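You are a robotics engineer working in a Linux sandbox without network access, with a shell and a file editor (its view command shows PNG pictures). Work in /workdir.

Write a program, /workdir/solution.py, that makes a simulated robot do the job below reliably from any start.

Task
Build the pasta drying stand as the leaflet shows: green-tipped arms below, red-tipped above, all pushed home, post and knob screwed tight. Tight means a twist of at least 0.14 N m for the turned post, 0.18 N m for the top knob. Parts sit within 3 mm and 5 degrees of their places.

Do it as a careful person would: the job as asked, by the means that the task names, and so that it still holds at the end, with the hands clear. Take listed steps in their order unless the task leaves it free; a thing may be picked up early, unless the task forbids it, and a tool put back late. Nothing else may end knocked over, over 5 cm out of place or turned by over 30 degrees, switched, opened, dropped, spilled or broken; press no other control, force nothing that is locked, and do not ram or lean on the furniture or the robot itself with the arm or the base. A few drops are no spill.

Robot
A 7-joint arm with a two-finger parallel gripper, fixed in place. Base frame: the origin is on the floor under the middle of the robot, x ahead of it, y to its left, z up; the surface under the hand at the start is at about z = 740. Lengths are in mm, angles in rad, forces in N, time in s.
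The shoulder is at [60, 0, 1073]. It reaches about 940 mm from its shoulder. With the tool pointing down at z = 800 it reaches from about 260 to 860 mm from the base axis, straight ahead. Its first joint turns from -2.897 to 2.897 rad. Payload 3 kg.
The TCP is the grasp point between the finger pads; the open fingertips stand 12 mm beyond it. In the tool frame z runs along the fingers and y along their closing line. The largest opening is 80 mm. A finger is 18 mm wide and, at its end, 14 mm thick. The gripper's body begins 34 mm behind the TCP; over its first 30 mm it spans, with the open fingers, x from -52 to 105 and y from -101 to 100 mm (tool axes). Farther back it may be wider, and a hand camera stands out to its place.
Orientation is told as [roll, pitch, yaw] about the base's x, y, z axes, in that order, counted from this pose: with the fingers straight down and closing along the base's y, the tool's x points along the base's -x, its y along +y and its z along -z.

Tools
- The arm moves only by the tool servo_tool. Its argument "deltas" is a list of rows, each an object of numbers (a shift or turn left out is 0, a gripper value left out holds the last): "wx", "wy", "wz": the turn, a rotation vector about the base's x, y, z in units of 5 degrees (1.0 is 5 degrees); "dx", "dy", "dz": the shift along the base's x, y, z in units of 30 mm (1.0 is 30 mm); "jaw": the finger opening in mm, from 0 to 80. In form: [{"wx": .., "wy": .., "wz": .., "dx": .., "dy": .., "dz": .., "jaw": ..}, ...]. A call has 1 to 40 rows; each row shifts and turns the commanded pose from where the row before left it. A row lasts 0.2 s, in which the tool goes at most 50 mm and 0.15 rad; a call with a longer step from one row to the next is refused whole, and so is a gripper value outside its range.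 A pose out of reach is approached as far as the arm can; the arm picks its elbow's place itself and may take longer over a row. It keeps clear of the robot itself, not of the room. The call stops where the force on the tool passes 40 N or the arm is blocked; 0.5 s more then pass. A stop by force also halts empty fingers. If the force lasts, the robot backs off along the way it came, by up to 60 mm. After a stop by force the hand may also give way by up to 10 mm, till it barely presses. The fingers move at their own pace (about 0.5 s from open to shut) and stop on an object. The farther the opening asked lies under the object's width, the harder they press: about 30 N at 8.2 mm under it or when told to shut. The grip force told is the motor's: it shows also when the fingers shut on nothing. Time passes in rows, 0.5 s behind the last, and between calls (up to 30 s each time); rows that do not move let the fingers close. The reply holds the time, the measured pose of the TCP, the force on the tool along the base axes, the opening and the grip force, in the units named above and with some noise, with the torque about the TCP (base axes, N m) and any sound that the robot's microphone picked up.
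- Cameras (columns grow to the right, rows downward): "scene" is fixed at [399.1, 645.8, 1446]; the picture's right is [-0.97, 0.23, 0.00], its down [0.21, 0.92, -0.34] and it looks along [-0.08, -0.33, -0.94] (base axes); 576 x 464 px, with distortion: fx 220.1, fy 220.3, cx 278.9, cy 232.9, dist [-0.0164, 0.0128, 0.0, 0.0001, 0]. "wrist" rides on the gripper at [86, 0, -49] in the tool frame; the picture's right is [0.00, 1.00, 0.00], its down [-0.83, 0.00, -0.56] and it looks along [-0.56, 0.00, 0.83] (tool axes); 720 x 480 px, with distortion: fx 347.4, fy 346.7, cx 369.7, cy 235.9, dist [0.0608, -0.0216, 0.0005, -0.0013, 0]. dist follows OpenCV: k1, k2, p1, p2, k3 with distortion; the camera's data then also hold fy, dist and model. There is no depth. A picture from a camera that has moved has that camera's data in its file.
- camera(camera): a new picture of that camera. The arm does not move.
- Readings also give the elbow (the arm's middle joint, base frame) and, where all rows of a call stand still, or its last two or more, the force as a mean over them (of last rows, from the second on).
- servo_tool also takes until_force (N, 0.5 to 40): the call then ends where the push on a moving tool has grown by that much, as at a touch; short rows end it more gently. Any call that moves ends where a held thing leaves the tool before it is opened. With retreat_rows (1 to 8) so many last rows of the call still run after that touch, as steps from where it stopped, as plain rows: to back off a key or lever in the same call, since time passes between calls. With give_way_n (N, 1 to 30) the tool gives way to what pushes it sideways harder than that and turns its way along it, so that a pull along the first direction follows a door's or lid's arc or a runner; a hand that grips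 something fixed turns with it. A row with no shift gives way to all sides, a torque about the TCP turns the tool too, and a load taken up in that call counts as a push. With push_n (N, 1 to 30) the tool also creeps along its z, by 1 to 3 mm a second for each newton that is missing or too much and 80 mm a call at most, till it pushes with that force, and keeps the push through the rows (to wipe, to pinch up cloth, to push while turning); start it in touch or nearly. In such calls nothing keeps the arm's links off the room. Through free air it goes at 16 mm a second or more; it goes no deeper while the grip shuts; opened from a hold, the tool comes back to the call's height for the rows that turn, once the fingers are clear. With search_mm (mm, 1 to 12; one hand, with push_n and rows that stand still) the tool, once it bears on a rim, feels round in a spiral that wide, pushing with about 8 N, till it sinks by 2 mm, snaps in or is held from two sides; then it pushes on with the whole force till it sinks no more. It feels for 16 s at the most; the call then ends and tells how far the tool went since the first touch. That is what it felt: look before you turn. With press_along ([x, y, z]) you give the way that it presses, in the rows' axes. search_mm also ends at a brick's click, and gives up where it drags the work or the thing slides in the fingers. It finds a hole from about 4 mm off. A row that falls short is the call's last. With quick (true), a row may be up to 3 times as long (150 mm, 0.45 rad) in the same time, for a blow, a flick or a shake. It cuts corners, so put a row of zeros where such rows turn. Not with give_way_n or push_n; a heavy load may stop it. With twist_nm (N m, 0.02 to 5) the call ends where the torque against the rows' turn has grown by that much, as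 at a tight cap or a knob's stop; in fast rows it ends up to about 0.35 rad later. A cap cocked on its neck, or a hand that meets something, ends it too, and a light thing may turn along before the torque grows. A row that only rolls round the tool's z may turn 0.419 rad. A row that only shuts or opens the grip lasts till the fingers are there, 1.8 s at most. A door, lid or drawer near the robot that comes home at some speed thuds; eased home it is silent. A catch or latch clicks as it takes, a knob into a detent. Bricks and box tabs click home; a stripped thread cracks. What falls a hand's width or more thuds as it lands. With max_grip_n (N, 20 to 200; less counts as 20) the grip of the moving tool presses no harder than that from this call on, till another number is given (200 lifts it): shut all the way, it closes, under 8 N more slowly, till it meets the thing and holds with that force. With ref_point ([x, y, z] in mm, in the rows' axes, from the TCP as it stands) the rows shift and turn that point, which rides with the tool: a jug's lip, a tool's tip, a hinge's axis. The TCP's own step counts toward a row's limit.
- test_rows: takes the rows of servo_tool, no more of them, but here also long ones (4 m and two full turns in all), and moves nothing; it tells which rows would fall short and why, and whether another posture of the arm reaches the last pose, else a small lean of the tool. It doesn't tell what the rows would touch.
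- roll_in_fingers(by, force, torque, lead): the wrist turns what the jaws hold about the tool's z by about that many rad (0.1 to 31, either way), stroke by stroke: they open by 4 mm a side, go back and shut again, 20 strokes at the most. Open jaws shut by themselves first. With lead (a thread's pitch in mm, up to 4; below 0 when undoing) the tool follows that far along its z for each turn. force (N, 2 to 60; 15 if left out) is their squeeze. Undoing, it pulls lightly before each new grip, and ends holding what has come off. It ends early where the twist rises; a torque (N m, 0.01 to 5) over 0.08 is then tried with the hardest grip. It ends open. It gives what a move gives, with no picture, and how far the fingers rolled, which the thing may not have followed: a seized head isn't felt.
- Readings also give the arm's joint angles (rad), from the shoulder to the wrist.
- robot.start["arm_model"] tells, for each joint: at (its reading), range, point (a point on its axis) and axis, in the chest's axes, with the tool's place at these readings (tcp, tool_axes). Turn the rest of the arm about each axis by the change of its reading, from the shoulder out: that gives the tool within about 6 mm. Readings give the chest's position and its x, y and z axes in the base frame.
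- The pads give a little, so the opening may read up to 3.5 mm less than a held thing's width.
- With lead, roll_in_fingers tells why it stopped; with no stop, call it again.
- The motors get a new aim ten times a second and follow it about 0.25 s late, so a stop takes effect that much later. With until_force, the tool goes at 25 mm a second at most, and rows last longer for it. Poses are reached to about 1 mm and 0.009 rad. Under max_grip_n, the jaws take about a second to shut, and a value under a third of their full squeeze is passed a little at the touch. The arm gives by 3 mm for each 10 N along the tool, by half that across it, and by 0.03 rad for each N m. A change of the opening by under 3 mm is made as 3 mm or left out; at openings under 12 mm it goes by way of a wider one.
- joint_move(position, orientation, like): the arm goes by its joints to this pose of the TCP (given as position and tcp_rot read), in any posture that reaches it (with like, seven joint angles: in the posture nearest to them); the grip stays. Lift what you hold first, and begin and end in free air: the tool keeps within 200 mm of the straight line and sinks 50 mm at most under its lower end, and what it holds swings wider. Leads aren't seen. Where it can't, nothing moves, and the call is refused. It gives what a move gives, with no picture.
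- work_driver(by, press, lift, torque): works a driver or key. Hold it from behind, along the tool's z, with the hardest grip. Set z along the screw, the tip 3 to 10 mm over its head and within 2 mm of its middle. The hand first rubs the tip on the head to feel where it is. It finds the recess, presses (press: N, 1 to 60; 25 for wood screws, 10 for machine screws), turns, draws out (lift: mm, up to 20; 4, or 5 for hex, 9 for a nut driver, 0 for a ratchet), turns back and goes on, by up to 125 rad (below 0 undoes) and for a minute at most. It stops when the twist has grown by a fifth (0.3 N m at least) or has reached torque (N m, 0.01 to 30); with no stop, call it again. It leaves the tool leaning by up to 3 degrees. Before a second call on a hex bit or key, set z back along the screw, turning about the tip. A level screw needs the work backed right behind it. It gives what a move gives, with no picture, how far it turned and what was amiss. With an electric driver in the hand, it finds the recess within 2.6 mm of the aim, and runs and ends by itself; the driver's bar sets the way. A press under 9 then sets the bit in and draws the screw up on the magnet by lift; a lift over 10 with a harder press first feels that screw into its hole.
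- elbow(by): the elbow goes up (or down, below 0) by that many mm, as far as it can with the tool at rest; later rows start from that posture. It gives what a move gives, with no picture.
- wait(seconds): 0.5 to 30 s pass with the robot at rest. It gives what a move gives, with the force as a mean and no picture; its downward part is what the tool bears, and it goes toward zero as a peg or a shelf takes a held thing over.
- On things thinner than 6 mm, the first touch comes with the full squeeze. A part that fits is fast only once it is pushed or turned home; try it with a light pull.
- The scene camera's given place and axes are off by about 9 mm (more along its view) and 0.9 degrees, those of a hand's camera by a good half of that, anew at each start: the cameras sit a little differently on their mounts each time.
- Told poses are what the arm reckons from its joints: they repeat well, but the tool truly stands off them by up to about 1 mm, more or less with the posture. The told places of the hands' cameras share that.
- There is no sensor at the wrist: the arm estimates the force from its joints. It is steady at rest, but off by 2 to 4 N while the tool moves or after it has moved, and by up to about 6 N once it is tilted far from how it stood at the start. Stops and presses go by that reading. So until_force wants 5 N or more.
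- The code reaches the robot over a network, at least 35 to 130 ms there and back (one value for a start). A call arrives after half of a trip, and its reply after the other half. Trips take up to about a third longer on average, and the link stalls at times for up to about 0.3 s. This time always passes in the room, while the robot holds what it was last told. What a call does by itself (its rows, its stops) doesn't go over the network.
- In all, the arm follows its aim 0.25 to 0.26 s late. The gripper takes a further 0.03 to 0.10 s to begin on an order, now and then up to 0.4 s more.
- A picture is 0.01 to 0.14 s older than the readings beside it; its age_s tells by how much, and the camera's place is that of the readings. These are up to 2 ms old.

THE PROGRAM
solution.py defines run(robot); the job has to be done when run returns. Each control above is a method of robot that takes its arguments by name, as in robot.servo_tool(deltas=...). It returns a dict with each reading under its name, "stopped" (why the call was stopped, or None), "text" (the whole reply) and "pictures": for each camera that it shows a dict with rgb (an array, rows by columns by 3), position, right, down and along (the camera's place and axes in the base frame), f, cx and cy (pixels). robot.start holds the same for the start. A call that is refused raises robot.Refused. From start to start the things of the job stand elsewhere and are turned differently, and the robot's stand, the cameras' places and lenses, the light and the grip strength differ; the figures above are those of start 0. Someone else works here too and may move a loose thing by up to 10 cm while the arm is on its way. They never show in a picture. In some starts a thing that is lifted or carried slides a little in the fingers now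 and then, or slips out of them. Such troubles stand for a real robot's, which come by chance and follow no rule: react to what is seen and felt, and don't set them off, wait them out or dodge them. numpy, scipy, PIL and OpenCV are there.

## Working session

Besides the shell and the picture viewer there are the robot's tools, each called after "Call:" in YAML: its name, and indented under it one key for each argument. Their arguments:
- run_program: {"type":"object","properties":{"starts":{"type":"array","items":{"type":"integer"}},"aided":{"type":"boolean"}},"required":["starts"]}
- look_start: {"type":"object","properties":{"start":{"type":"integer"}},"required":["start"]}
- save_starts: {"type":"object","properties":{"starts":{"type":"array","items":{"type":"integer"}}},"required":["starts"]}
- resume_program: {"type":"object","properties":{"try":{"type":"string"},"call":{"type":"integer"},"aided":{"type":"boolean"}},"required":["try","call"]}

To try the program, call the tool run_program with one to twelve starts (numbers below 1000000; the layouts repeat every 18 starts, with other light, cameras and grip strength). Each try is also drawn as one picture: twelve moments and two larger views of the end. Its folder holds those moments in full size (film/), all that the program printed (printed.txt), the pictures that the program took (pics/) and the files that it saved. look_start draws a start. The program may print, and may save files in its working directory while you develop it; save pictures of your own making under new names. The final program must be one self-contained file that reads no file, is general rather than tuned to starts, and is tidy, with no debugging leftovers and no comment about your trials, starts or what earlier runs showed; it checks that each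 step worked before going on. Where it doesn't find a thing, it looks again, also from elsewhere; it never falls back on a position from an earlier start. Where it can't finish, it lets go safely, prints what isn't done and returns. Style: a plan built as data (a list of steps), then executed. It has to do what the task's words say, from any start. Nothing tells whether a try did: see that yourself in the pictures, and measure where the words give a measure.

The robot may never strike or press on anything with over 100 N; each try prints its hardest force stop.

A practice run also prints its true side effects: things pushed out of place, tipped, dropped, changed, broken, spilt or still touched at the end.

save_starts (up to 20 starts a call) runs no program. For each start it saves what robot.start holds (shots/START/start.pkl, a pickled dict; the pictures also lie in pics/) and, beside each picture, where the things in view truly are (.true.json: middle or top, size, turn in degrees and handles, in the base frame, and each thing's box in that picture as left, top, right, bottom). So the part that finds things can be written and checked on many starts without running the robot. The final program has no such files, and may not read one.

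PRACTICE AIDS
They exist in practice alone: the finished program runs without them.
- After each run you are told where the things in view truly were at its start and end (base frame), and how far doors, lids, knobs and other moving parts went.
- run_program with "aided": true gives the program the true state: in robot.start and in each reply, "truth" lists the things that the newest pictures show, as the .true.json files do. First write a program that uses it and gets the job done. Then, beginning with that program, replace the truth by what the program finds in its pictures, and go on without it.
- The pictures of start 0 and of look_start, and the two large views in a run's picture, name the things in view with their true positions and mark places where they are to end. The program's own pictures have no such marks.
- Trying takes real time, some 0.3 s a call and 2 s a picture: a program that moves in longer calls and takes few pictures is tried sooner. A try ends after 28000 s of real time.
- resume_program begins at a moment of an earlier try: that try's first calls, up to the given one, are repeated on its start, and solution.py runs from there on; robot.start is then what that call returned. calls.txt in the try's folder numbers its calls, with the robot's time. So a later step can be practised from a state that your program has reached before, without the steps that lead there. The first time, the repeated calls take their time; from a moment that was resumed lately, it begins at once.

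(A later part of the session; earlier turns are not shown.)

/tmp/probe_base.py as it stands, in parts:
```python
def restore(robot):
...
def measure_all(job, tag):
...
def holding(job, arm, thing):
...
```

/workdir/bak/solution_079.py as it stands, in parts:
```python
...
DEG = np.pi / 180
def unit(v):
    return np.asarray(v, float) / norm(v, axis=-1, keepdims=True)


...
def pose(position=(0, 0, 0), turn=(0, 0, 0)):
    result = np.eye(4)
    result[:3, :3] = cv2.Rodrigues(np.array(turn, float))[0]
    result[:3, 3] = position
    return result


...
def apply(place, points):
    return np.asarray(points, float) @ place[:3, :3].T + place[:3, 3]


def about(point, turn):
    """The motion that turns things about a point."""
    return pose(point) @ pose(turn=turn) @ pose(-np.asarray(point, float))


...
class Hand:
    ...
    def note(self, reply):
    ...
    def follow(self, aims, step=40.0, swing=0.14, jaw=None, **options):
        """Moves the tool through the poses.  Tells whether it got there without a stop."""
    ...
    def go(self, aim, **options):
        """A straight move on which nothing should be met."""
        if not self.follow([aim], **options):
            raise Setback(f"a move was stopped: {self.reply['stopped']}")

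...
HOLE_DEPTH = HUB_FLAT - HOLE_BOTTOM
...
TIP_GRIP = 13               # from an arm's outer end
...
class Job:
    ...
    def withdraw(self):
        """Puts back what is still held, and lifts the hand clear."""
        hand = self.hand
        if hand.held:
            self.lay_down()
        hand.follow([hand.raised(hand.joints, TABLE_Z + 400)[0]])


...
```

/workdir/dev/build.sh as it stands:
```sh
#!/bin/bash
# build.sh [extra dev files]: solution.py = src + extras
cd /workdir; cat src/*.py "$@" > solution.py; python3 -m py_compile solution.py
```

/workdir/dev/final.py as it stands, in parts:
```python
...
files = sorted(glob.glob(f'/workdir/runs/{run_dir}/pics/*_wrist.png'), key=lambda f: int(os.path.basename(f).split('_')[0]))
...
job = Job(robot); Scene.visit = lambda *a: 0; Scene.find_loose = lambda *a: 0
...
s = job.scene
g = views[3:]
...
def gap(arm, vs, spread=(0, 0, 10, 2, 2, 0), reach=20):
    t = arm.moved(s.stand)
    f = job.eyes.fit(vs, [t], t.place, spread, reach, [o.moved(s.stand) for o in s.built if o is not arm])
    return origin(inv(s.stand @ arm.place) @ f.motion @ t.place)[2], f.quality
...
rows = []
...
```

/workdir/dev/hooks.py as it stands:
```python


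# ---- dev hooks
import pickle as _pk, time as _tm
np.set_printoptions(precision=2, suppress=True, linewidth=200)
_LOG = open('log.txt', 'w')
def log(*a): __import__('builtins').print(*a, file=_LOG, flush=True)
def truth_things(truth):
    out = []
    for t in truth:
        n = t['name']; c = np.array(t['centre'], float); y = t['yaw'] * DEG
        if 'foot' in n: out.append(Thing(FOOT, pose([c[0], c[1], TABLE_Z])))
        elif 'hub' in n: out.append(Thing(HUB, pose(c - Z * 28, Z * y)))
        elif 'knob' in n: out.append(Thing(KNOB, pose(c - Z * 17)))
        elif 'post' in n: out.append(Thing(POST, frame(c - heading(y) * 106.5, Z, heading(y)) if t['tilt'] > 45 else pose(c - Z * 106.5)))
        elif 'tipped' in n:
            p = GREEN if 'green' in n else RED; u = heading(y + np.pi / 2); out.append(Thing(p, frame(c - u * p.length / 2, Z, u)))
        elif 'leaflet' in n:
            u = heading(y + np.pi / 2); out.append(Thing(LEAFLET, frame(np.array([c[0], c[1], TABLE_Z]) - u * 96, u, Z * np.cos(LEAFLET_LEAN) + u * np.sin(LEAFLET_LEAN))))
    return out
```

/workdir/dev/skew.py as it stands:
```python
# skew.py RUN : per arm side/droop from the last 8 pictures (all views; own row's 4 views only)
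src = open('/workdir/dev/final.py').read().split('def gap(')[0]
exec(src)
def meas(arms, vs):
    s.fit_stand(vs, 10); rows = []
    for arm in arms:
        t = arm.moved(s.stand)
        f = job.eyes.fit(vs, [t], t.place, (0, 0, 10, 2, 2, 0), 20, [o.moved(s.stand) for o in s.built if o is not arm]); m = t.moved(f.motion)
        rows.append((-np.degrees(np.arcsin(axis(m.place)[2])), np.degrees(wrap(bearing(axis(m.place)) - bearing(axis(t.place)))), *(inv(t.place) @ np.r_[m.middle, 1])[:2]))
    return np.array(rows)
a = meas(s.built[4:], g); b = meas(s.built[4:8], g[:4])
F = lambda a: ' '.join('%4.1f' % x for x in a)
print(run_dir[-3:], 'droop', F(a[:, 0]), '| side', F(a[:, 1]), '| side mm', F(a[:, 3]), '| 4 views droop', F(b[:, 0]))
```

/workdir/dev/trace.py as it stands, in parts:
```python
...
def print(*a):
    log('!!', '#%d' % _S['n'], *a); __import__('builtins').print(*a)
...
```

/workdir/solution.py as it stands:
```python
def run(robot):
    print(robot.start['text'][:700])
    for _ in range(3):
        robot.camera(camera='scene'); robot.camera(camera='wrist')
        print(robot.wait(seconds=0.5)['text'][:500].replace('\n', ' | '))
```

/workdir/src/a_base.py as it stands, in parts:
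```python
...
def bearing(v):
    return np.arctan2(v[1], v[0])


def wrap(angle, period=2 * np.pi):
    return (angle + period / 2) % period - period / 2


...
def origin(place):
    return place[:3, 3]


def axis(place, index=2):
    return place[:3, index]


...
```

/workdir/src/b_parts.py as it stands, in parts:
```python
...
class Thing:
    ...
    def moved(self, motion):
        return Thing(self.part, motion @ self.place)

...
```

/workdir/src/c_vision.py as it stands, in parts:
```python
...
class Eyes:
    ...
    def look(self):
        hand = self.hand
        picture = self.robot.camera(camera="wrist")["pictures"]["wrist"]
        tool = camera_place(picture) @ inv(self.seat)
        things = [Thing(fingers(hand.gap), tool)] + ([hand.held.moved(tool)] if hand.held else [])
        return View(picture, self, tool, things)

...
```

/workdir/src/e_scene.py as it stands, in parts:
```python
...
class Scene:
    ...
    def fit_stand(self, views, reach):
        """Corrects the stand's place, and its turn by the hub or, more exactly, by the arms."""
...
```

Call:
resume_program:
  try: "080_start471"
  call: 126

```text
start 471: the program ran to its end; ended at 281 s after 9 calls; force stops 0; side effects: pasta hub is still touched; picture: runs/082_start471/film.png
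truly, at the start (base frame, mm): marble foot middle [236.0, 553.0, 758.0], turned -33.0 degrees; arm hub middle [479.0, 428.0, 768.0], turned 169.0 degrees; long green-tipped arm middle [121.0, 819.0, 764.0], turned -45.0 degrees; long green-tipped arm middle [151.0, 789.0, 764.0], turned -45.0 degrees; long green-tipped arm middle [181.0, 759.0, 764.0], turned -45.0 degrees; long green-tipped arm middle [211.0, 730.0, 764.0], turned -45.0 degrees; short red-tipped arm middle [588.0, 352.0, 764.0], turned -45.0 degrees; short red-tipped arm middle [618.0, 323.0, 764.0], turned -45.0 degrees; short red-tipped arm middle [648.0, 293.0, 764.0], turned -45.0 degrees; short red-tipped arm middle [677.0, 263.0, 764.0], turned -45.0 degrees; turned post middle [416.0, 662.0, 758.0], turned -85.0 degrees; top knob middle [364.0, 365.0, 757.0], turned 55.0 degrees
truly, at the end (base frame, mm): marble foot middle [236.0, 554.0, 758.0], turned -34.0 degrees; arm hub middle [479.0, 428.0, 833.0], turned 169.0 degrees; long green-tipped arm middle [121.0, 819.0, 764.0], turned -45.0 degrees; long green-tipped arm middle [151.0, 789.0, 764.0], turned -45.0 degrees; long green-tipped arm middle [181.0, 759.0, 764.0], turned -45.0 degrees; long green-tipped arm middle [211.0, 730.0, 764.0], turned -45.0 degrees; short red-tipped arm middle [588.0, 352.0, 764.0], turned -45.0 degrees; short red-tipped arm middle [618.0, 323.0, 764.0], turned -45.0 degrees; short red-tipped arm middle [648.0, 293.0, 764.0], turned -45.0 degrees; short red-tipped arm middle [677.0, 263.0, 764.0], turned -45.0 degrees; turned post middle [236.0, 554.0, 869.0], turned 151.0 degrees; top knob middle [364.0, 365.0, 757.0], turned 55.0 degrees; leaflet middle [606.0, 804.0, 873.0], turned -46.0 degrees
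t: 277.5
position: [478.8, 427.1, 842.6]
tcp_rot: [0.0, 0.002, 2.164]
wrist_force: [0.2, 0.2, -3.7]
ft_torque: [-0.17, 0.05, -0.02]
finger_gap: 57.7
finger_force: 30.9
joint angles: [0.747, 0.485, 0.049, 2.039, -0.042, 0.62, -1.34]
elbow: [219.1, 151.9, 1313.8]
joints allow a turn about the tool's z of: [4.014, -2.967]
chest position: [0.1, -0.0, 1072.9]
chest axes: [[1.0, 0.0, -0.0001], [0.0, 1.0, -0.0001], [0.0001, 0.0001, 1.0]]
t: 278.6 | position: [478.9, 427.3, 842.6] | tcp_rot: [-0.002, 0.002, 2.164] | wrist_force: [0.1, 0.4, -3.1] | mean force: [0.09, 0.32, -3.1] | ft_torque: [-0.22, 0.04, -0.07] | finger_gap: 57.7 | finger_force: 31.0 | joint angles: [0.747, 0.485, 0.049, 2.039, -0.042, 0.618, -1.34] | elbow: [218.9, 152.9, 1314.0] | chest position: [-0.0, -0.1, 1072.9] | chest axes: [[1.0, 0.0, 0.0], [0.0, 1.0, 0.0], [0.0, 0.0, 1.0]]
t: 279.7 | position: [479.0, 427.3, 842.6] | tcp_rot: [-0.002, 0.002, 2.164] | wrist_force: [0.2, 0.3, -3.0] | mean force: [0.07, 0.33, -3.1] | ft_torque: [-0.21, 0.05, -0.06] | finger_gap: 57.7 | finger_force: 31.0 | joint angles: [0.747, 0.485, 0.049, 2.039, -0.042, 0.618, -1.34] | elbow: [218.9, 152.9, 1314.0] | chest position: [-0.0, -0.1, 1072.9] | chest axes: [[1.0, 0.0, 0.0], [0.0, 1.0, 0.0], [0.0, 0.0, 1.0]]
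t: 280.9 | position: [479.0, 427.3, 842.6] | tcp_rot: [-0.002, 0.002, 2.164] | wrist_force: [0.1, 0.3, -3.1] | mean force: [0.09, 0.32, -3.09] | ft_torque: [-0.2, 0.03, -0.07] | finger_gap: 57.7 | finger_force: 31.3 | joint angles: [0.747, 0.485, 0.049, 2.039, -0.042, 0.618, -1.34] | elbow: [218.9, 152.9, 1314.0] | chest position: [-0.0, -0.1, 1072.9] | chest axes: [[1.0, 0.0, 0.0], [0.0, 1.0, 0.0], [0.0, 0.0, 1.0]]
```

```bash
cd /workdir && cp bak/solution_079.py solution.py; for n in 469 470 472 473 474; do r=080_start$n; timeout 100 python3 dev/skew.py $r 2>&1 | tail -1 | cut -d'|' -f1,3; timeout 100 python3 dev/final.py $r | sed -n 2p | cut -c13-68; done; cmp solution.py bak/solution_079.py && echo clean
```

```text
469 droop  0.6  0.5  0.6  0.3  2.4  2.4  2.3  2.3 | side mm -0.0 -0.0  0.6 -0.6 -0.1  0.2 -0.2  0.1 
 multi   -0.8  -0.9  -1.0  -0.9  -0.6  -0.6  -0.7  -0.7 
470 droop  0.1  0.1  0.9  1.0  2.4  2.4  2.5  2.3 | side mm  0.2  0.2  0.0  0.0 -0.2 -0.9 -0.5  1.2 
 multi   -0.9  -0.9  -0.9  -0.9  -0.5  -0.6  -0.6  -0.5 
472 droop  1.1  0.3  0.3  1.4  2.5  2.4  2.6  2.4 | side mm  0.0 -0.0  0.1 -0.4 -1.2  0.6  0.2 -0.9 
 multi   -0.7  -0.7  -0.7  -0.4  -0.2  -0.5  -0.5  -0.5 
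473 droop  0.9  0.2  0.8  0.7  2.5  2.7  2.7  2.6 | side mm -0.6  0.0  0.4  0.0 -0.8  1.4 -0.5 -0.2 
 multi    0.0  -1.0  -1.1  -0.8  -0.7  -0.7  -0.5  -0.4 
474 droop  0.7  0.5  0.6  0.6  2.4  2.5  2.5  2.5 | side mm  0.3  0.1 -0.0 -0.3 -0.5 -0.1 -0.1  0.6 
 multi   -0.2  -1.0  -0.8  -0.9  -0.6  -0.7  -0.6  -0.7 
clean
```

Call:
run_program:
  starts: [475,476,477,478,479,480]

```text
start 475: the program ran to its end; ended at 1203 s after 609 calls; force stops 0; side effects: none; picture: runs/083_start475/film.png
truly, at the start (base frame, mm): marble foot middle [213.0, 411.0, 758.0], turned -61.0 degrees; arm hub middle [329.0, 551.0, 768.0], turned 21.0 degrees; long green-tipped arm middle [-20.0, 819.0, 764.0], turned -45.0 degrees; long green-tipped arm middle [10.0, 789.0, 764.0], turned -45.0 degrees; long green-tipped arm middle [40.0, 759.0, 764.0], turned -45.0 degrees; long green-tipped arm middle [69.0, 730.0, 764.0], turned -45.0 degrees; short red-tipped arm middle [447.0, 352.0, 764.0], turned -45.0 degrees; short red-tipped arm middle [477.0, 322.0, 764.0], turned -45.0 degrees; short red-tipped arm middle [506.0, 293.0, 764.0], turned -45.0 degrees; short red-tipped arm middle [536.0, 263.0, 764.0], turned -45.0 degrees; turned post middle [182.0, 712.0, 758.0], turned 67.0 degrees; top knob middle [283.0, 620.0, 757.0], turned 157.0 degrees
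truly, at the end (base frame, mm): marble foot middle [200.0, 514.0, 758.0], turned -58.0 degrees; arm hub middle [200.0, 514.0, 935.0], turned 25.0 degrees; long green-tipped arm middle [161.0, 598.0, 921.0], turned 24.0 degrees; long green-tipped arm middle [116.0, 475.0, 921.0], turned 115.0 degrees; long green-tipped arm middle [284.0, 553.0, 921.0], turned -65.0 degrees; long green-tipped arm middle [238.0, 430.0, 921.0], turned -156.0 degrees; short red-tipped arm middle [131.0, 539.0, 943.0], turned 69.0 degrees; short red-tipped arm middle [224.0, 582.0, 943.0], turned -20.0 degrees; short red-tipped arm middle [175.0, 445.0, 943.0], turned 160.0 degrees; short red-tipped arm middle [268.0, 489.0, 943.0], turned -110.0 degrees; turned post middle [200.0, 514.0, 869.0], turned 104.0 degrees; top knob middle [200.0, 514.0, 980.0], turned 149.0 degrees
The stand is built.

start 476: the program ran to its end; ended at 1784 s after 948 calls; force stops 0; side effects: none; picture: runs/083_start476/film.png
truly, at the start (base frame, mm): marble foot middle [450.0, 328.0, 758.0], turned 142.0 degrees; arm hub middle [591.0, 153.0, 768.0], turned -8.0 degrees; long green-tipped arm middle [565.0, 643.0, 764.0], turned -90.0 degrees; long green-tipped arm middle [565.0, 601.0, 764.0], turned -90.0 degrees; long green-tipped arm middle [565.0, 559.0, 764.0], turned -90.0 degrees; long green-tipped arm middle [565.0, 517.0, 764.0], turned -90.0 degrees; short red-tipped arm middle [565.0, -17.0, 764.0], turned -90.0 degrees; short red-tipped arm middle [565.0, -59.0, 764.0], turned -90.0 degrees; short red-tipped arm middle [565.0, -101.0, 764.0], turned -90.0 degrees; short red-tipped arm middle [565.0, -143.0, 764.0], turned -90.0 degrees; turned post middle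 [653.0, 463.0, 758.0], turned 179.0 degrees; top knob middle [666.0, 80.0, 757.0], turned -18.0 degrees
truly, at the end (base frame, mm): marble foot middle [467.0, 335.0, 758.0], turned 141.0 degrees; arm hub middle [467.0, 335.0, 935.0], turned 38.0 degrees; long green-tipped arm middle [540.0, 392.0, 920.0], turned -52.0 degrees; long green-tipped arm middle [410.0, 408.0, 921.0], turned 38.0 degrees; long green-tipped arm middle [524.0, 262.0, 919.0], turned -142.0 degrees; long green-tipped arm middle [394.0, 277.0, 918.0], turned 128.0 degrees; short red-tipped arm middle [476.0, 407.0, 943.0], turned -7.0 degrees; short red-tipped arm middle [395.0, 343.0, 943.0], turned 83.0 degrees; short red-tipped arm middle [540.0, 327.0, 943.0], turned -96.0 degrees; short red-tipped arm middle [459.0, 263.0, 944.0], turned 173.0 degrees; turned post middle [467.0, 335.0, 869.0], turned -19.0 degrees; top knob middle [467.0, 335.0, 980.0], turned 3.0 degrees
The stand is built.

start 477: the program ran to its end; ended at 1322 s after 658 calls; force stops 0; side effects: none; picture: runs/083_start477/film.png
truly, at the start (base frame, mm): marble foot middle [325.0, 458.0, 758.0], turned 136.0 degrees; arm hub middle [578.0, 556.0, 768.0], turned -74.0 degrees; long green-tipped arm middle [157.0, 783.0, 764.0], turned -45.0 degrees; long green-tipped arm middle [187.0, 754.0, 764.0], turned -45.0 degrees; long green-tipped arm middle [216.0, 724.0, 764.0], turned -45.0 degrees; long green-tipped arm middle [246.0, 694.0, 764.0], turned -45.0 degrees; short red-tipped arm middle [624.0, 317.0, 764.0], turned -45.0 degrees; short red-tipped arm middle [653.0, 287.0, 764.0], turned -45.0 degrees; short red-tipped arm middle [683.0, 257.0, 764.0], turned -45.0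 degrees; short red-tipped arm middle [713.0, 228.0, 764.0], turned -45.0 degrees; turned post middle [437.0, 635.0, 758.0], turned -10.0 degrees; top knob middle [514.0, 312.0, 757.0], turned -138.0 degrees
truly, at the end (base frame, mm): marble foot middle [324.0, 460.0, 758.0], turned 134.0 degrees; arm hub middle [324.0, 460.0, 935.0], turned -81.0 degrees; long green-tipped arm middle [309.0, 551.0, 921.0], turned 9.0 degrees; long green-tipped arm middle [232.0, 445.0, 919.0], turned 99.0 degrees; long green-tipped arm middle [415.0, 475.0, 922.0], turned -81.0 degrees; long green-tipped arm middle [338.0, 368.0, 921.0], turned -171.0 degrees; short red-tipped arm middle [265.0, 503.0, 943.0], turned 54.0 degrees; short red-tipped arm middle [281.0, 401.0, 943.0], turned 144.0 degrees; short red-tipped arm middle [366.0, 519.0, 943.0], turned -36.0 degrees; short red-tipped arm middle [382.0, 417.0, 943.0], turned -126.0 degrees; turned post middle [324.0, 460.0, 869.0], turned 118.0 degrees; top knob middle [324.0, 460.0, 980.0], turned -140.0 degrees
The stand is built.

start 478: the program ran to its end; ended at 1426 s after 749 calls; force stops 0; side effects: none; picture: runs/083_start478/film.png
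truly, at the start (base frame, mm): marble foot middle [327.0, 364.0, 758.0], turned -35.0 degrees; arm hub middle [382.0, 542.0, 768.0], turned -57.0 degrees; long green-tipped arm middle [122.0, 748.0, 764.0], turned -45.0 degrees; long green-tipped arm middle [151.0, 718.0, 764.0], turned -45.0 degrees; long green-tipped arm middle [181.0, 689.0, 764.0], turned -45.0 degrees; long green-tipped arm middle [211.0, 659.0, 764.0], turned -45.0 degrees; short red-tipped arm middle [588.0, 281.0, 764.0], turned -45.0 degrees; short red-tipped arm middle [618.0, 252.0, 764.0], turned -45.0 degrees; short red-tipped arm middle [648.0, 222.0, 764.0], turned -45.0 degrees; short red-tipped arm middle [677.0, 192.0, 764.0], turned -45.0 degrees; turned post middle [313.0, 588.0, 758.0], turned -132.0 degrees; top knob middle [550.0, 355.0, 757.0], turned 43.0 degrees
truly, at the end (base frame, mm): marble foot middle [335.0, 456.0, 758.0], turned -36.0 degrees; arm hub middle [335.0, 456.0, 935.0], turned -39.0 degrees; long green-tipped arm middle [263.0, 514.0, 921.0], turned 51.0 degrees; long green-tipped arm middle [394.0, 527.0, 921.0], turned -40.0 degrees; long green-tipped arm middle [277.0, 384.0, 922.0], turned 141.0 degrees; long green-tipped arm middle [407.0, 397.0, 921.0], turned -129.0 degrees; short red-tipped arm middle [263.0, 448.0, 943.0], turned 96.0 degrees; short red-tipped arm middle [328.0, 528.0, 943.0], turned 6.0 degrees; short red-tipped arm middle [342.0, 383.0, 943.0], turned -175.0 degrees; short red-tipped arm middle [408.0, 463.0, 943.0], turned -84.0 degrees; turned post middle [335.0, 456.0, 869.0], turned 111.0 degrees; top knob middle [335.0, 456.0, 980.0], turned 55.0 degrees
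The stand is built.

start 479: the program ran to its end; ended at 1185 s after 560 calls; force stops 0; side effects: none; picture: runs/083_start479/film.png
truly, at the start (base frame, mm): marble foot middle [264.0, 479.0, 758.0], turned -133.0 degrees; arm hub middle [371.0, 398.0, 768.0], turned 41.0 degrees; long green-tipped arm middle [86.0, 783.0, 764.0], turned -45.0 degrees; long green-tipped arm middle [116.0, 754.0, 764.0], turned -45.0 degrees; long green-tipped arm middle [146.0, 724.0, 764.0], turned -45.0 degrees; long green-tipped arm middle [175.0, 694.0, 764.0], turned -45.0 degrees; short red-tipped arm middle [553.0, 317.0, 764.0], turned -45.0 degrees; short red-tipped arm middle [583.0, 287.0, 764.0], turned -45.0 degrees; short red-tipped arm middle [612.0, 258.0, 764.0], turned -45.0 degrees; short red-tipped arm middle [642.0, 228.0, 764.0], turned -45.0 degrees; turned post middle [187.0, 632.0, 758.0], turned -161.0 degrees; top knob middle [514.0, 430.0, 757.0], turned -161.0 degrees
truly, at the end (base frame, mm): marble foot middle [266.0, 479.0, 758.0], turned -134.0 degrees; arm hub middle [266.0, 480.0, 935.0], turned 62.0 degrees; long green-tipped arm middle [185.0, 524.0, 921.0], turned 61.0 degrees; long green-tipped arm middle [310.0, 561.0, 921.0], turned -28.0 degrees; long green-tipped arm middle [223.0, 398.0, 921.0], turned 152.0 degrees; long green-tipped arm middle [348.0, 436.0, 921.0], turned -118.0 degrees; short red-tipped arm middle [245.0, 549.0, 943.0], turned 17.0 degrees; short red-tipped arm middle [197.0, 459.0, 943.0], turned 106.0 degrees; short red-tipped arm middle [336.0, 501.0, 943.0], turned -73.0 degrees; short red-tipped arm middle [288.0, 410.0, 943.0], turned -163.0 degrees; turned post middle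 [266.0, 479.0, 869.0], turned -22.0 degrees; top knob middle [266.0, 479.0, 980.0], turned -156.0 degrees
The stand is built.

start 480: the program ran to its end; ended at 1166 s after 581 calls; force stops 0; side effects: none; picture: runs/083_start480/film.png
truly, at the start (base frame, mm): marble foot middle [275.0, 316.0, 758.0], turned 118.0 degrees; arm hub middle [535.0, 494.0, 768.0], turned 31.0 degrees; long green-tipped arm middle [51.0, 748.0, 764.0], turned -45.0 degrees; long green-tipped arm middle [81.0, 718.0, 764.0], turned -45.0 degrees; long green-tipped arm middle [110.0, 689.0, 764.0], turned -45.0 degrees; long green-tipped arm middle [140.0, 659.0, 764.0], turned -45.0 degrees; short red-tipped arm middle [518.0, 281.0, 764.0], turned -45.0 degrees; short red-tipped arm middle [547.0, 252.0, 764.0], turned -45.0 degrees; short red-tipped arm middle [577.0, 222.0, 764.0], turned -45.0 degrees; short red-tipped arm middle [607.0, 192.0, 764.0], turned -45.0 degrees; turned post middle [95.0, 452.0, 758.0], turned 147.0 degrees; top knob middle [467.0, 361.0, 757.0], turned 38.0 degrees
truly, at the end (base frame, mm): marble foot middle [283.0, 483.0, 758.0], turned 120.0 degrees; arm hub middle [283.0, 483.0, 935.0], turned 60.0 degrees; long green-tipped arm middle [203.0, 529.0, 921.0], turned 60.0 degrees; long green-tipped arm middle [330.0, 563.0, 921.0], turned -30.0 degrees; long green-tipped arm middle [237.0, 403.0, 921.0], turned 150.0 degrees; long green-tipped arm middle [363.0, 437.0, 920.0], turned -120.0 degrees; short red-tipped arm middle [263.0, 553.0, 943.0], turned 16.0 degrees; short red-tipped arm middle [213.0, 464.0, 943.0], turned 105.0 degrees; short red-tipped arm middle [353.0, 502.0, 943.0], turned -75.0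 degrees; short red-tipped arm middle [302.0, 413.0, 943.0], turned -165.0 degrees; turned post middle [283.0, 483.0, 869.0], turned -23.0 degrees; top knob middle [283.0, 483.0, 980.0], turned 46.0 degrees
The stand is built.
```

```bash
cd /workdir; for n in 475 476 477 478 479 480; do r=083_start$n; timeout 100 python3 dev/skew.py $r 2>&1 | tail -1 | cut -d'|' -f1,3; timeout 100 python3 dev/final.py $r | sed -n '2p;4p' | cut -c13-70; done
cat > dev/rounds.py <<'EOF'
# rounds.py RUN : droop of the greens in each round of the last check
src = open('/workdir/dev/final.py').read().split('def gap(')[0]
exec(src)
calls = [l.split() for l in open(f'/workdir/runs/{run_dir}/calls.txt')]
times = [float(c[1]) for c in calls if c[3] == 'camera']
for k in range(6, 0, -1):
    fs = files[len(files) - 8 * k:len(files) - 8 * (k - 1)]
    pics = iter(fs); vs = [job.eyes.look() for _ in range(8)]
    if norm(origin(vs[0].tool) - origin(g[0].tool)) > 15 or norm(origin(vs[7].tool) - origin(g[7].tool)) > 15: continue
    s.fit_stand(vs, 10); rows = []
    for arm in s.built[4:]:
        t = arm.moved(s.stand)
        f = job.eyes.fit(vs, [t], t.place, (0, 0, 10, 2, 2, 0), 20, [o.moved(s.stand) for o in s.built if o is not arm]); m = t.moved(f.motion)
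        rows.append((-np.degrees(np.arcsin(axis(m.place)[2])), np.degrees(wrap(bearing(axis(m.place)) - bearing(axis(t.place)))), origin(inv(t.place) @ m.place)[2] + TIP_BLUR))
    a = np.array(rows); F = lambda a: ' '.join('%4.1f' % x for x in a)
    print('t', times[len(times) - 8 * k], 'droop', F(a[:, 0]), '| side', F(a[:, 1]), '| gap', F(a[:4, 2]))
EOF
for n in 476 477 478; do echo $n; timeout 200 python3 dev/rounds.py 083_start$n; done
```

```text
475 droop  0.6  0.5  0.3  0.8  2.3  2.3  2.4  2.4 | side mm  0.1 -0.4 -0.6  0.2 -0.1 -0.7 -0.8 -0.3 
 multi   -0.9  -0.9  -1.1  -0.9  -0.8  -0.6  -0.9  -0.6  q
 z      919.8 920.1 920.3 919.6 942.3 942.3 942.2 942.2
476 droop  2.3  1.6  0.9  1.4  2.4  2.5  2.4  1.7 | side mm -0.2  0.1  0.2  0.1  0.1 -0.3 -1.2 -1.0 
 multi   -0.8  -0.8  -0.8  -0.4  -0.4  -0.8  -0.2  -0.8  q
 z      917.5 918.5 919.5 918.8 942.2 942.1 942.2 943.0
477 droop  0.8  0.1  1.6  0.7  2.3  2.4  2.4  2.4 | side mm -0.1 -0.2 -0.0  0.0  0.4 -0.1 -0.4  0.1 
 multi   -0.8  -1.0  -0.8  -0.7  -0.6  -0.8  -0.6  -0.7  q
 z      919.7 920.6 918.4 919.8 942.3 942.1 942.1 942.1
478 droop  0.3  0.2  0.1  0.7  2.4  2.2  2.2  2.3 | side mm  0.4 -0.1  1.1 -0.5 -0.2 -0.0  1.0  0.4 
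 multi   -0.9  -0.6  -1.4  -0.9  -0.4  -1.0  -0.4  -1.0  q
 z      920.4 920.5 920.7 919.8 942.2 942.5 942.4 942.3
479 droop  0.7  0.4  0.5  0.4  2.4  2.4  2.4  2.4 | side mm -0.1 -0.0  0.0  0.6  0.3  0.6 -0.2 -0.3 
 multi   -1.0  -1.0  -0.9  -0.9  -0.6  -0.8  -0.6  -0.7  q
 z      919.9 920.1 920.1 920.2 942.3 942.2 942.2 942.2
480 droop  1.1  0.5  0.4  0.8  2.5  2.3  2.5  2.4 | side mm -0.3 -0.0  0.8  0.1 -0.6  0.2 -0.3 -0.0 
 multi   -0.8  -1.0  -0.8  -1.2  -0.7  -0.9  -0.4  -0.6  q
 z      919.2 920.2 920.3 919.6 942.0 942.2 942.1 942.2
476
t 1269.3 droop  2.4  2.2  0.8  2.1  2.5  2.4  2.5  1.6 | side -1.3  0.7 -0.1  0.0 -1.5  1.3  1.1  1.3 | gap  1.0  0.0 -0.2  0.3
t 1341.8 droop  1.9  2.3  0.9  2.1  2.5  2.4  2.4  1.6 | side -1.0  0.8 -0.1  0.0 -1.5  1.3  1.1  1.2 | gap -0.4 -0.0 -0.1  0.5
t 1494.4 droop  2.2  1.6  0.9  1.4  2.5  2.3  2.4  1.8 | side -0.4  0.0 -0.0 -0.1 -0.2  0.3  1.1  1.1 | gap -0.2  0.1 -0.1  0.3
t 1597.0 droop  2.3  1.6  0.9  0.2  2.5  2.4  2.5  1.8 | side  0.2 -0.1 -0.1 -0.1 -0.2  0.3  1.1  1.0 | gap -0.2 -0.1 -0.1  0.2
t 1665.5 droop  2.2  1.7  0.9  1.2  2.4  2.4  2.3  1.7 | side  0.5 -0.0 -0.1 -0.1 -0.1  0.3  1.1  0.9 | gap -0.2 -0.1 -0.2  0.3
t 1734.1 droop  2.3  1.6  0.9  1.4  2.4  2.5  2.4  1.7 | side  0.2 -0.1 -0.1 -0.1 -0.1  0.3  1.1  0.9 | gap -0.1 -0.1 -0.1  0.3
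477
t 1087.5 droop  0.8  2.4  2.2  2.4  2.3  2.4  2.5  2.4 | side  0.1  0.1  0.0 -0.2 -0.4  0.1  0.3 -0.1 | gap -0.2 -0.2 -0.1  0.1
t 1204.8 droop  0.9  2.0  1.1  0.3  2.4  2.4  2.6  2.6 | side  0.0  0.0 -0.0 -0.1 -0.4  0.1  0.2 -0.1 | gap  0.0  0.0 -0.2 -0.1
t 1271.7 droop  0.8  0.1  1.6  0.7  2.3  2.4  2.4  2.4 | side  0.1  0.1  0.0 -0.0 -0.4  0.1  0.4 -0.1 | gap -0.1 -0.3 -0.1  0.0
478
t 1114.7 droop  0.6  2.3  0.1  0.8  2.4  2.3  2.3  2.2 | side -1.2 -0.9 -0.8  0.4  0.1  1.7 -0.9 -0.3 | gap  1.0  0.3 -0.6 -0.2
t 1190.0 droop  0.5  2.3  0.1  0.7  2.4  2.3  2.3  2.3 | side -1.3 -0.7 -0.6  0.5  0.3  1.9 -0.7 -0.1 | gap -0.2  0.3 -0.6 -0.2
t 1307.8 droop  0.2  1.5  0.2  0.8  2.5  2.3  2.4  2.3 | side -0.1  0.0 -0.7  0.5  0.3 -0.0 -0.7 -0.2 | gap -0.2  0.2 -0.6 -0.1
t 1376.8 droop  0.3  0.2  0.1  0.7  2.4  2.2  2.2  2.3 | side -0.3  0.1 -0.8  0.4  0.2  0.0 -0.9 -0.4 | gap -0.2  0.1 -0.7 -0.2
```

View /workdir/runs/083_start476/film.png

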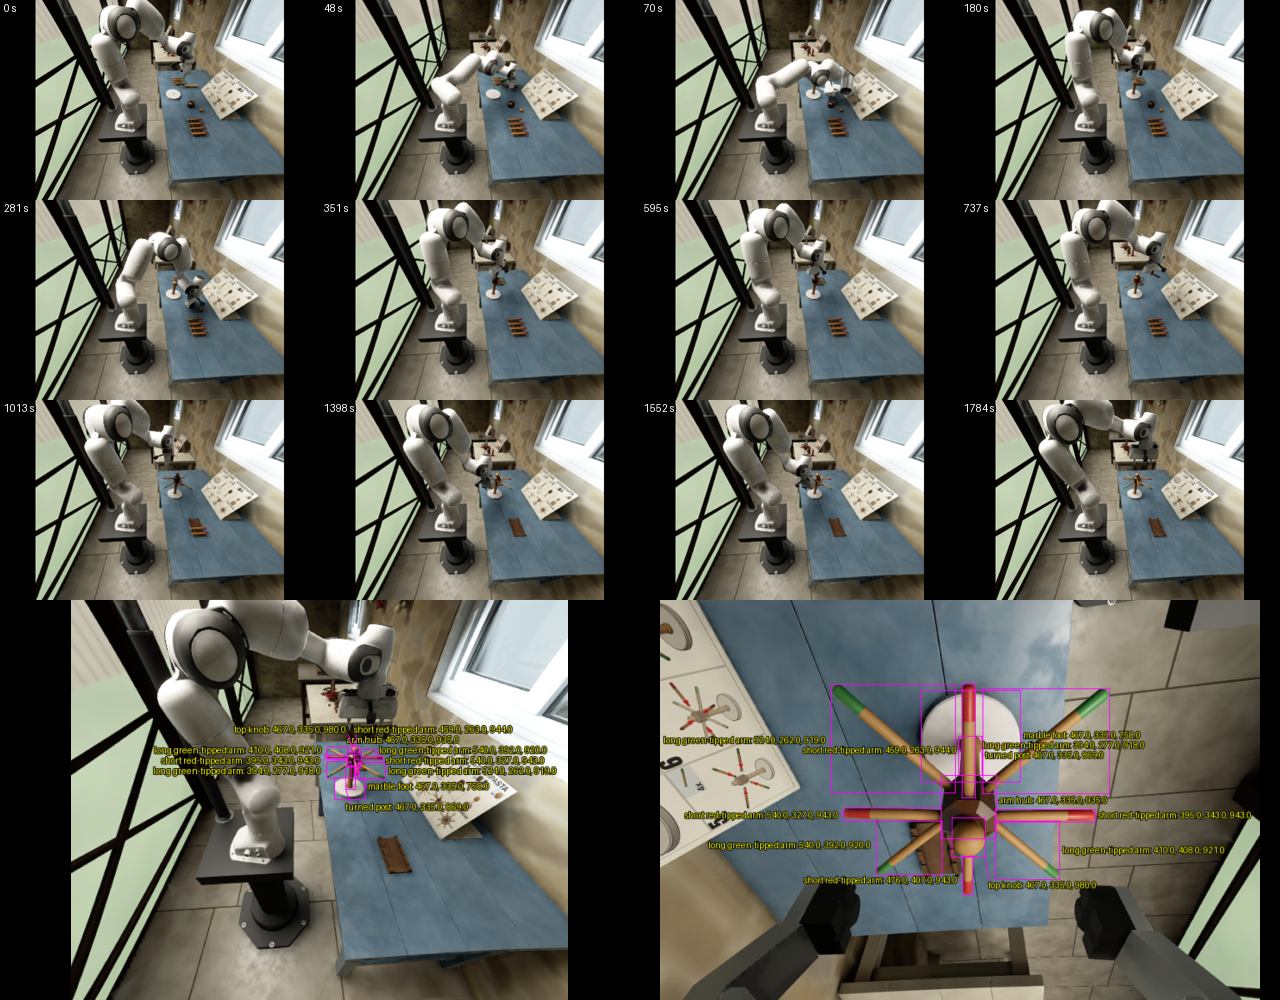

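```bash
cd /workdir && cat > /tmp/probe10.py <<'EOF'
def run(robot):
    job = restore(robot); s, hand = job.scene, job.hand; arms = s.built[4:]
    def tilt(k, seen, deg, twist=False, inward=0.8):
        thing = seen[k]; line = axis(thing.place)
        motion = pose(-line * inward) @ about(apply(thing.place, Z * HOLE_DEPTH / 2), unit(np.cross(line, Z)) * deg * DEG)
        with job.holding(thing, [thing.part.length - TIP_GRIP], [motion]):
            hand.note(robot.wait(seconds=0.5)); f0, z0 = hand.force, origin(hand.place)[2]
            hand.go(motion @ hand.aim, step=1)
            if twist:
                a = hand.aim; p = origin(a); l = motion[:3, :3] @ line
                hand.follow([about(p, l * t * DEG) @ a for t in (8, -8, 0)], swing=0.1)
            hand.note(robot.wait(seconds=0.5)); print('  tilt', k, deg, twist, 'rose %.1f' % (origin(hand.place)[2] - z0), 'force', (hand.force - f0).round(1))
    seen = measure_all(job, 'before')
    tilt(2, seen, 3.4); tilt(0, seen, 2.3, twist=True); tilt(1, seen, 3.0)
    seen = measure_all(job, '2 to upper stop; 0 twisted level; 1 overlifted')
    tilt(2, seen, -4.4)
    robot.wait(seconds=30)
    seen = measure_all(job, '2 to lower stop')
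    tilt(2, seen, 2.3, inward=0); tilt(3, seen, 1.5, twist=True)
    robot.wait(seconds=30)
    seen = measure_all(job, '2 lifted without push, 3 twisted level')
    job.withdraw()
EOF
echo 083_start476 > /tmp/which; dev/build.sh dev/hooks.py dev/probe_base.py /tmp/probe10.py; tail -n1 runs/083_start476/calls.txt
```

```text
948 1783.5 s servo_tool
```

Call:
resume_program:
  try: "083_start476"
  call: 948

```text
start 476: the program ran to its end; ended at 2198 s after 197 calls; force stops 0; side effects: none; picture: runs/084_start476/film.png
truly, at the start (base frame, mm): marble foot middle [450.0, 328.0, 758.0], turned 142.0 degrees; arm hub middle [591.0, 153.0, 768.0], turned -8.0 degrees; long green-tipped arm middle [565.0, 643.0, 764.0], turned -90.0 degrees; long green-tipped arm middle [565.0, 601.0, 764.0], turned -90.0 degrees; long green-tipped arm middle [565.0, 559.0, 764.0], turned -90.0 degrees; long green-tipped arm middle [565.0, 517.0, 764.0], turned -90.0 degrees; short red-tipped arm middle [565.0, -17.0, 764.0], turned -90.0 degrees; short red-tipped arm middle [565.0, -59.0, 764.0], turned -90.0 degrees; short red-tipped arm middle [565.0, -101.0, 764.0], turned -90.0 degrees; short red-tipped arm middle [565.0, -143.0, 764.0], turned -90.0 degrees; turned post middle [653.0, 463.0, 758.0], turned 179.0 degrees; top knob middle [666.0, 80.0, 757.0], turned -18.0 degrees
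truly, at the end (base frame, mm): marble foot middle [467.0, 335.0, 758.0], turned 141.0 degrees; arm hub middle [467.0, 335.0, 935.0], turned 38.0 degrees; long green-tipped arm middle [540.0, 391.0, 921.0], turned -52.0 degrees; long green-tipped arm middle [410.0, 407.0, 921.0], turned 38.0 degrees; long green-tipped arm middle [524.0, 261.0, 918.0], turned -142.0 degrees; long green-tipped arm middle [394.0, 277.0, 918.0], turned 128.0 degrees; short red-tipped arm middle [477.0, 407.0, 943.0], turned -8.0 degrees; short red-tipped arm middle [395.0, 343.0, 943.0], turned 84.0 degrees; short red-tipped arm middle [540.0, 327.0, 943.0], turned -96.0 degrees; short red-tipped arm middle [458.0, 262.0, 944.0], turned 172.0 degrees; turned post middle [467.0, 335.0, 869.0], turned -19.0 degrees; top knob middle [467.0, 335.0, 980.0], turned 3.0 degrees
before stand [466.7 333.9] -142.0
   gap     -0.2    0.0   -0.2    0.3    0.3   -0.1    0.6   -0.2
   z      917.7  918.5  919.8  919.0  942.3  942.3  942.3  943.0
   droop    2.2    1.7    0.8    1.3    2.4    2.4    2.4    1.8
  tilt 2 3.4 False rose 7.9 force [-2.4  0.7 -3.7]
  tilt 0 2.3 True rose 6.0 force [-2.3 -1.5 -1. ]
  tilt 1 3.0 False rose 7.7 force [ 2.  -1.9 -3.9]
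2 to upper stop; 0 twisted level; 1 overlifted stand [466.7 333.9] -141.9
   gap     -0.2    0.0    0.0    0.3    0.5   -0.1    0.6    0.1
   z      917.6  920.5  922.0  918.5  942.2  942.3  942.2  942.9
   droop    2.3    0.3   -0.7    1.7    2.5    2.4    2.5    1.9
  tilt 2 -4.4 False rose -8.9 force [-3.4  3.7  4.7]
2 to lower stop stand [466.7 333.8] -142.0
   gap     -0.3    0.0    0.0    0.4    0.3   -0.1    0.7    0.0
   z      917.7  918.2  917.4  918.4  942.1  942.4  942.2  942.8
   droop    2.2    1.9    2.4    1.7    2.5    2.3    2.4    2.0
  tilt 2 2.3 False rose 5.8 force [ 0.7  0.8 -1. ]
  tilt 3 1.5 True rose 4.2 force [ 1.1  2.  -0.3]
2 lifted without push, 3 twisted level stand [466.6 333.9] -141.9
   gap     -0.2   -0.0   -0.2    0.3    0.4   -0.2    0.6    0.0
   z      917.8  917.7  920.6  920.5  942.3  942.3  942.3  942.9
   droop    2.2    2.2    0.3    0.4    2.4    2.3    2.4    1.9
```

```bash
cd /workdir && dev/build.sh && cmp solution.py bak/solution_079.py && for r in 079_start463 080_start471 083_start480; do cmp solution.py runs/$r/solution.py && echo "same as $r"; done; awk 'length>120' solution.py | wc -l; grep -nE "open\(|pickle|truth|imwrite|np\.load|/workdir|/tmp" solution.py; grep -n "^import\|^from\|print(" solution.py; sed -n 1,14p solution.py
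```

```text
same as 079_start463
same as 080_start471
same as 083_start480
0
6:import itertools
7:import re
8:import warnings
9:from contextlib import contextmanager, suppress
10:from dataclasses import dataclass
12:import cv2
13:import numpy as np
14:from numpy.linalg import inv, norm
15:from scipy.spatial import ConvexHull
16:from scipy.spatial.transform import Rotation
1760:            print(f"Setback in '{step.name}': {trouble}")
1771:        print(f"The hand could not withdraw: {trouble}")
1772:    print("Not done: " + "; ".join(step.name for step in undone) if undone else "The stand is built.")
"""Builds the pasta drying stand: post, hub, knob, four green-tipped and four red-tipped arms.

Lengths are in mm, angles in rad.  A pose is a 4 x 4 matrix, in the base frame unless said
otherwise.  A part's frame has its origin at its lower (or plain) end and its z along its axis.
"""
import itertools
import re
import warnings
from contextlib import contextmanager, suppress
from dataclasses import dataclass

import cv2
import numpy as np
from numpy.linalg import inv, norm
```

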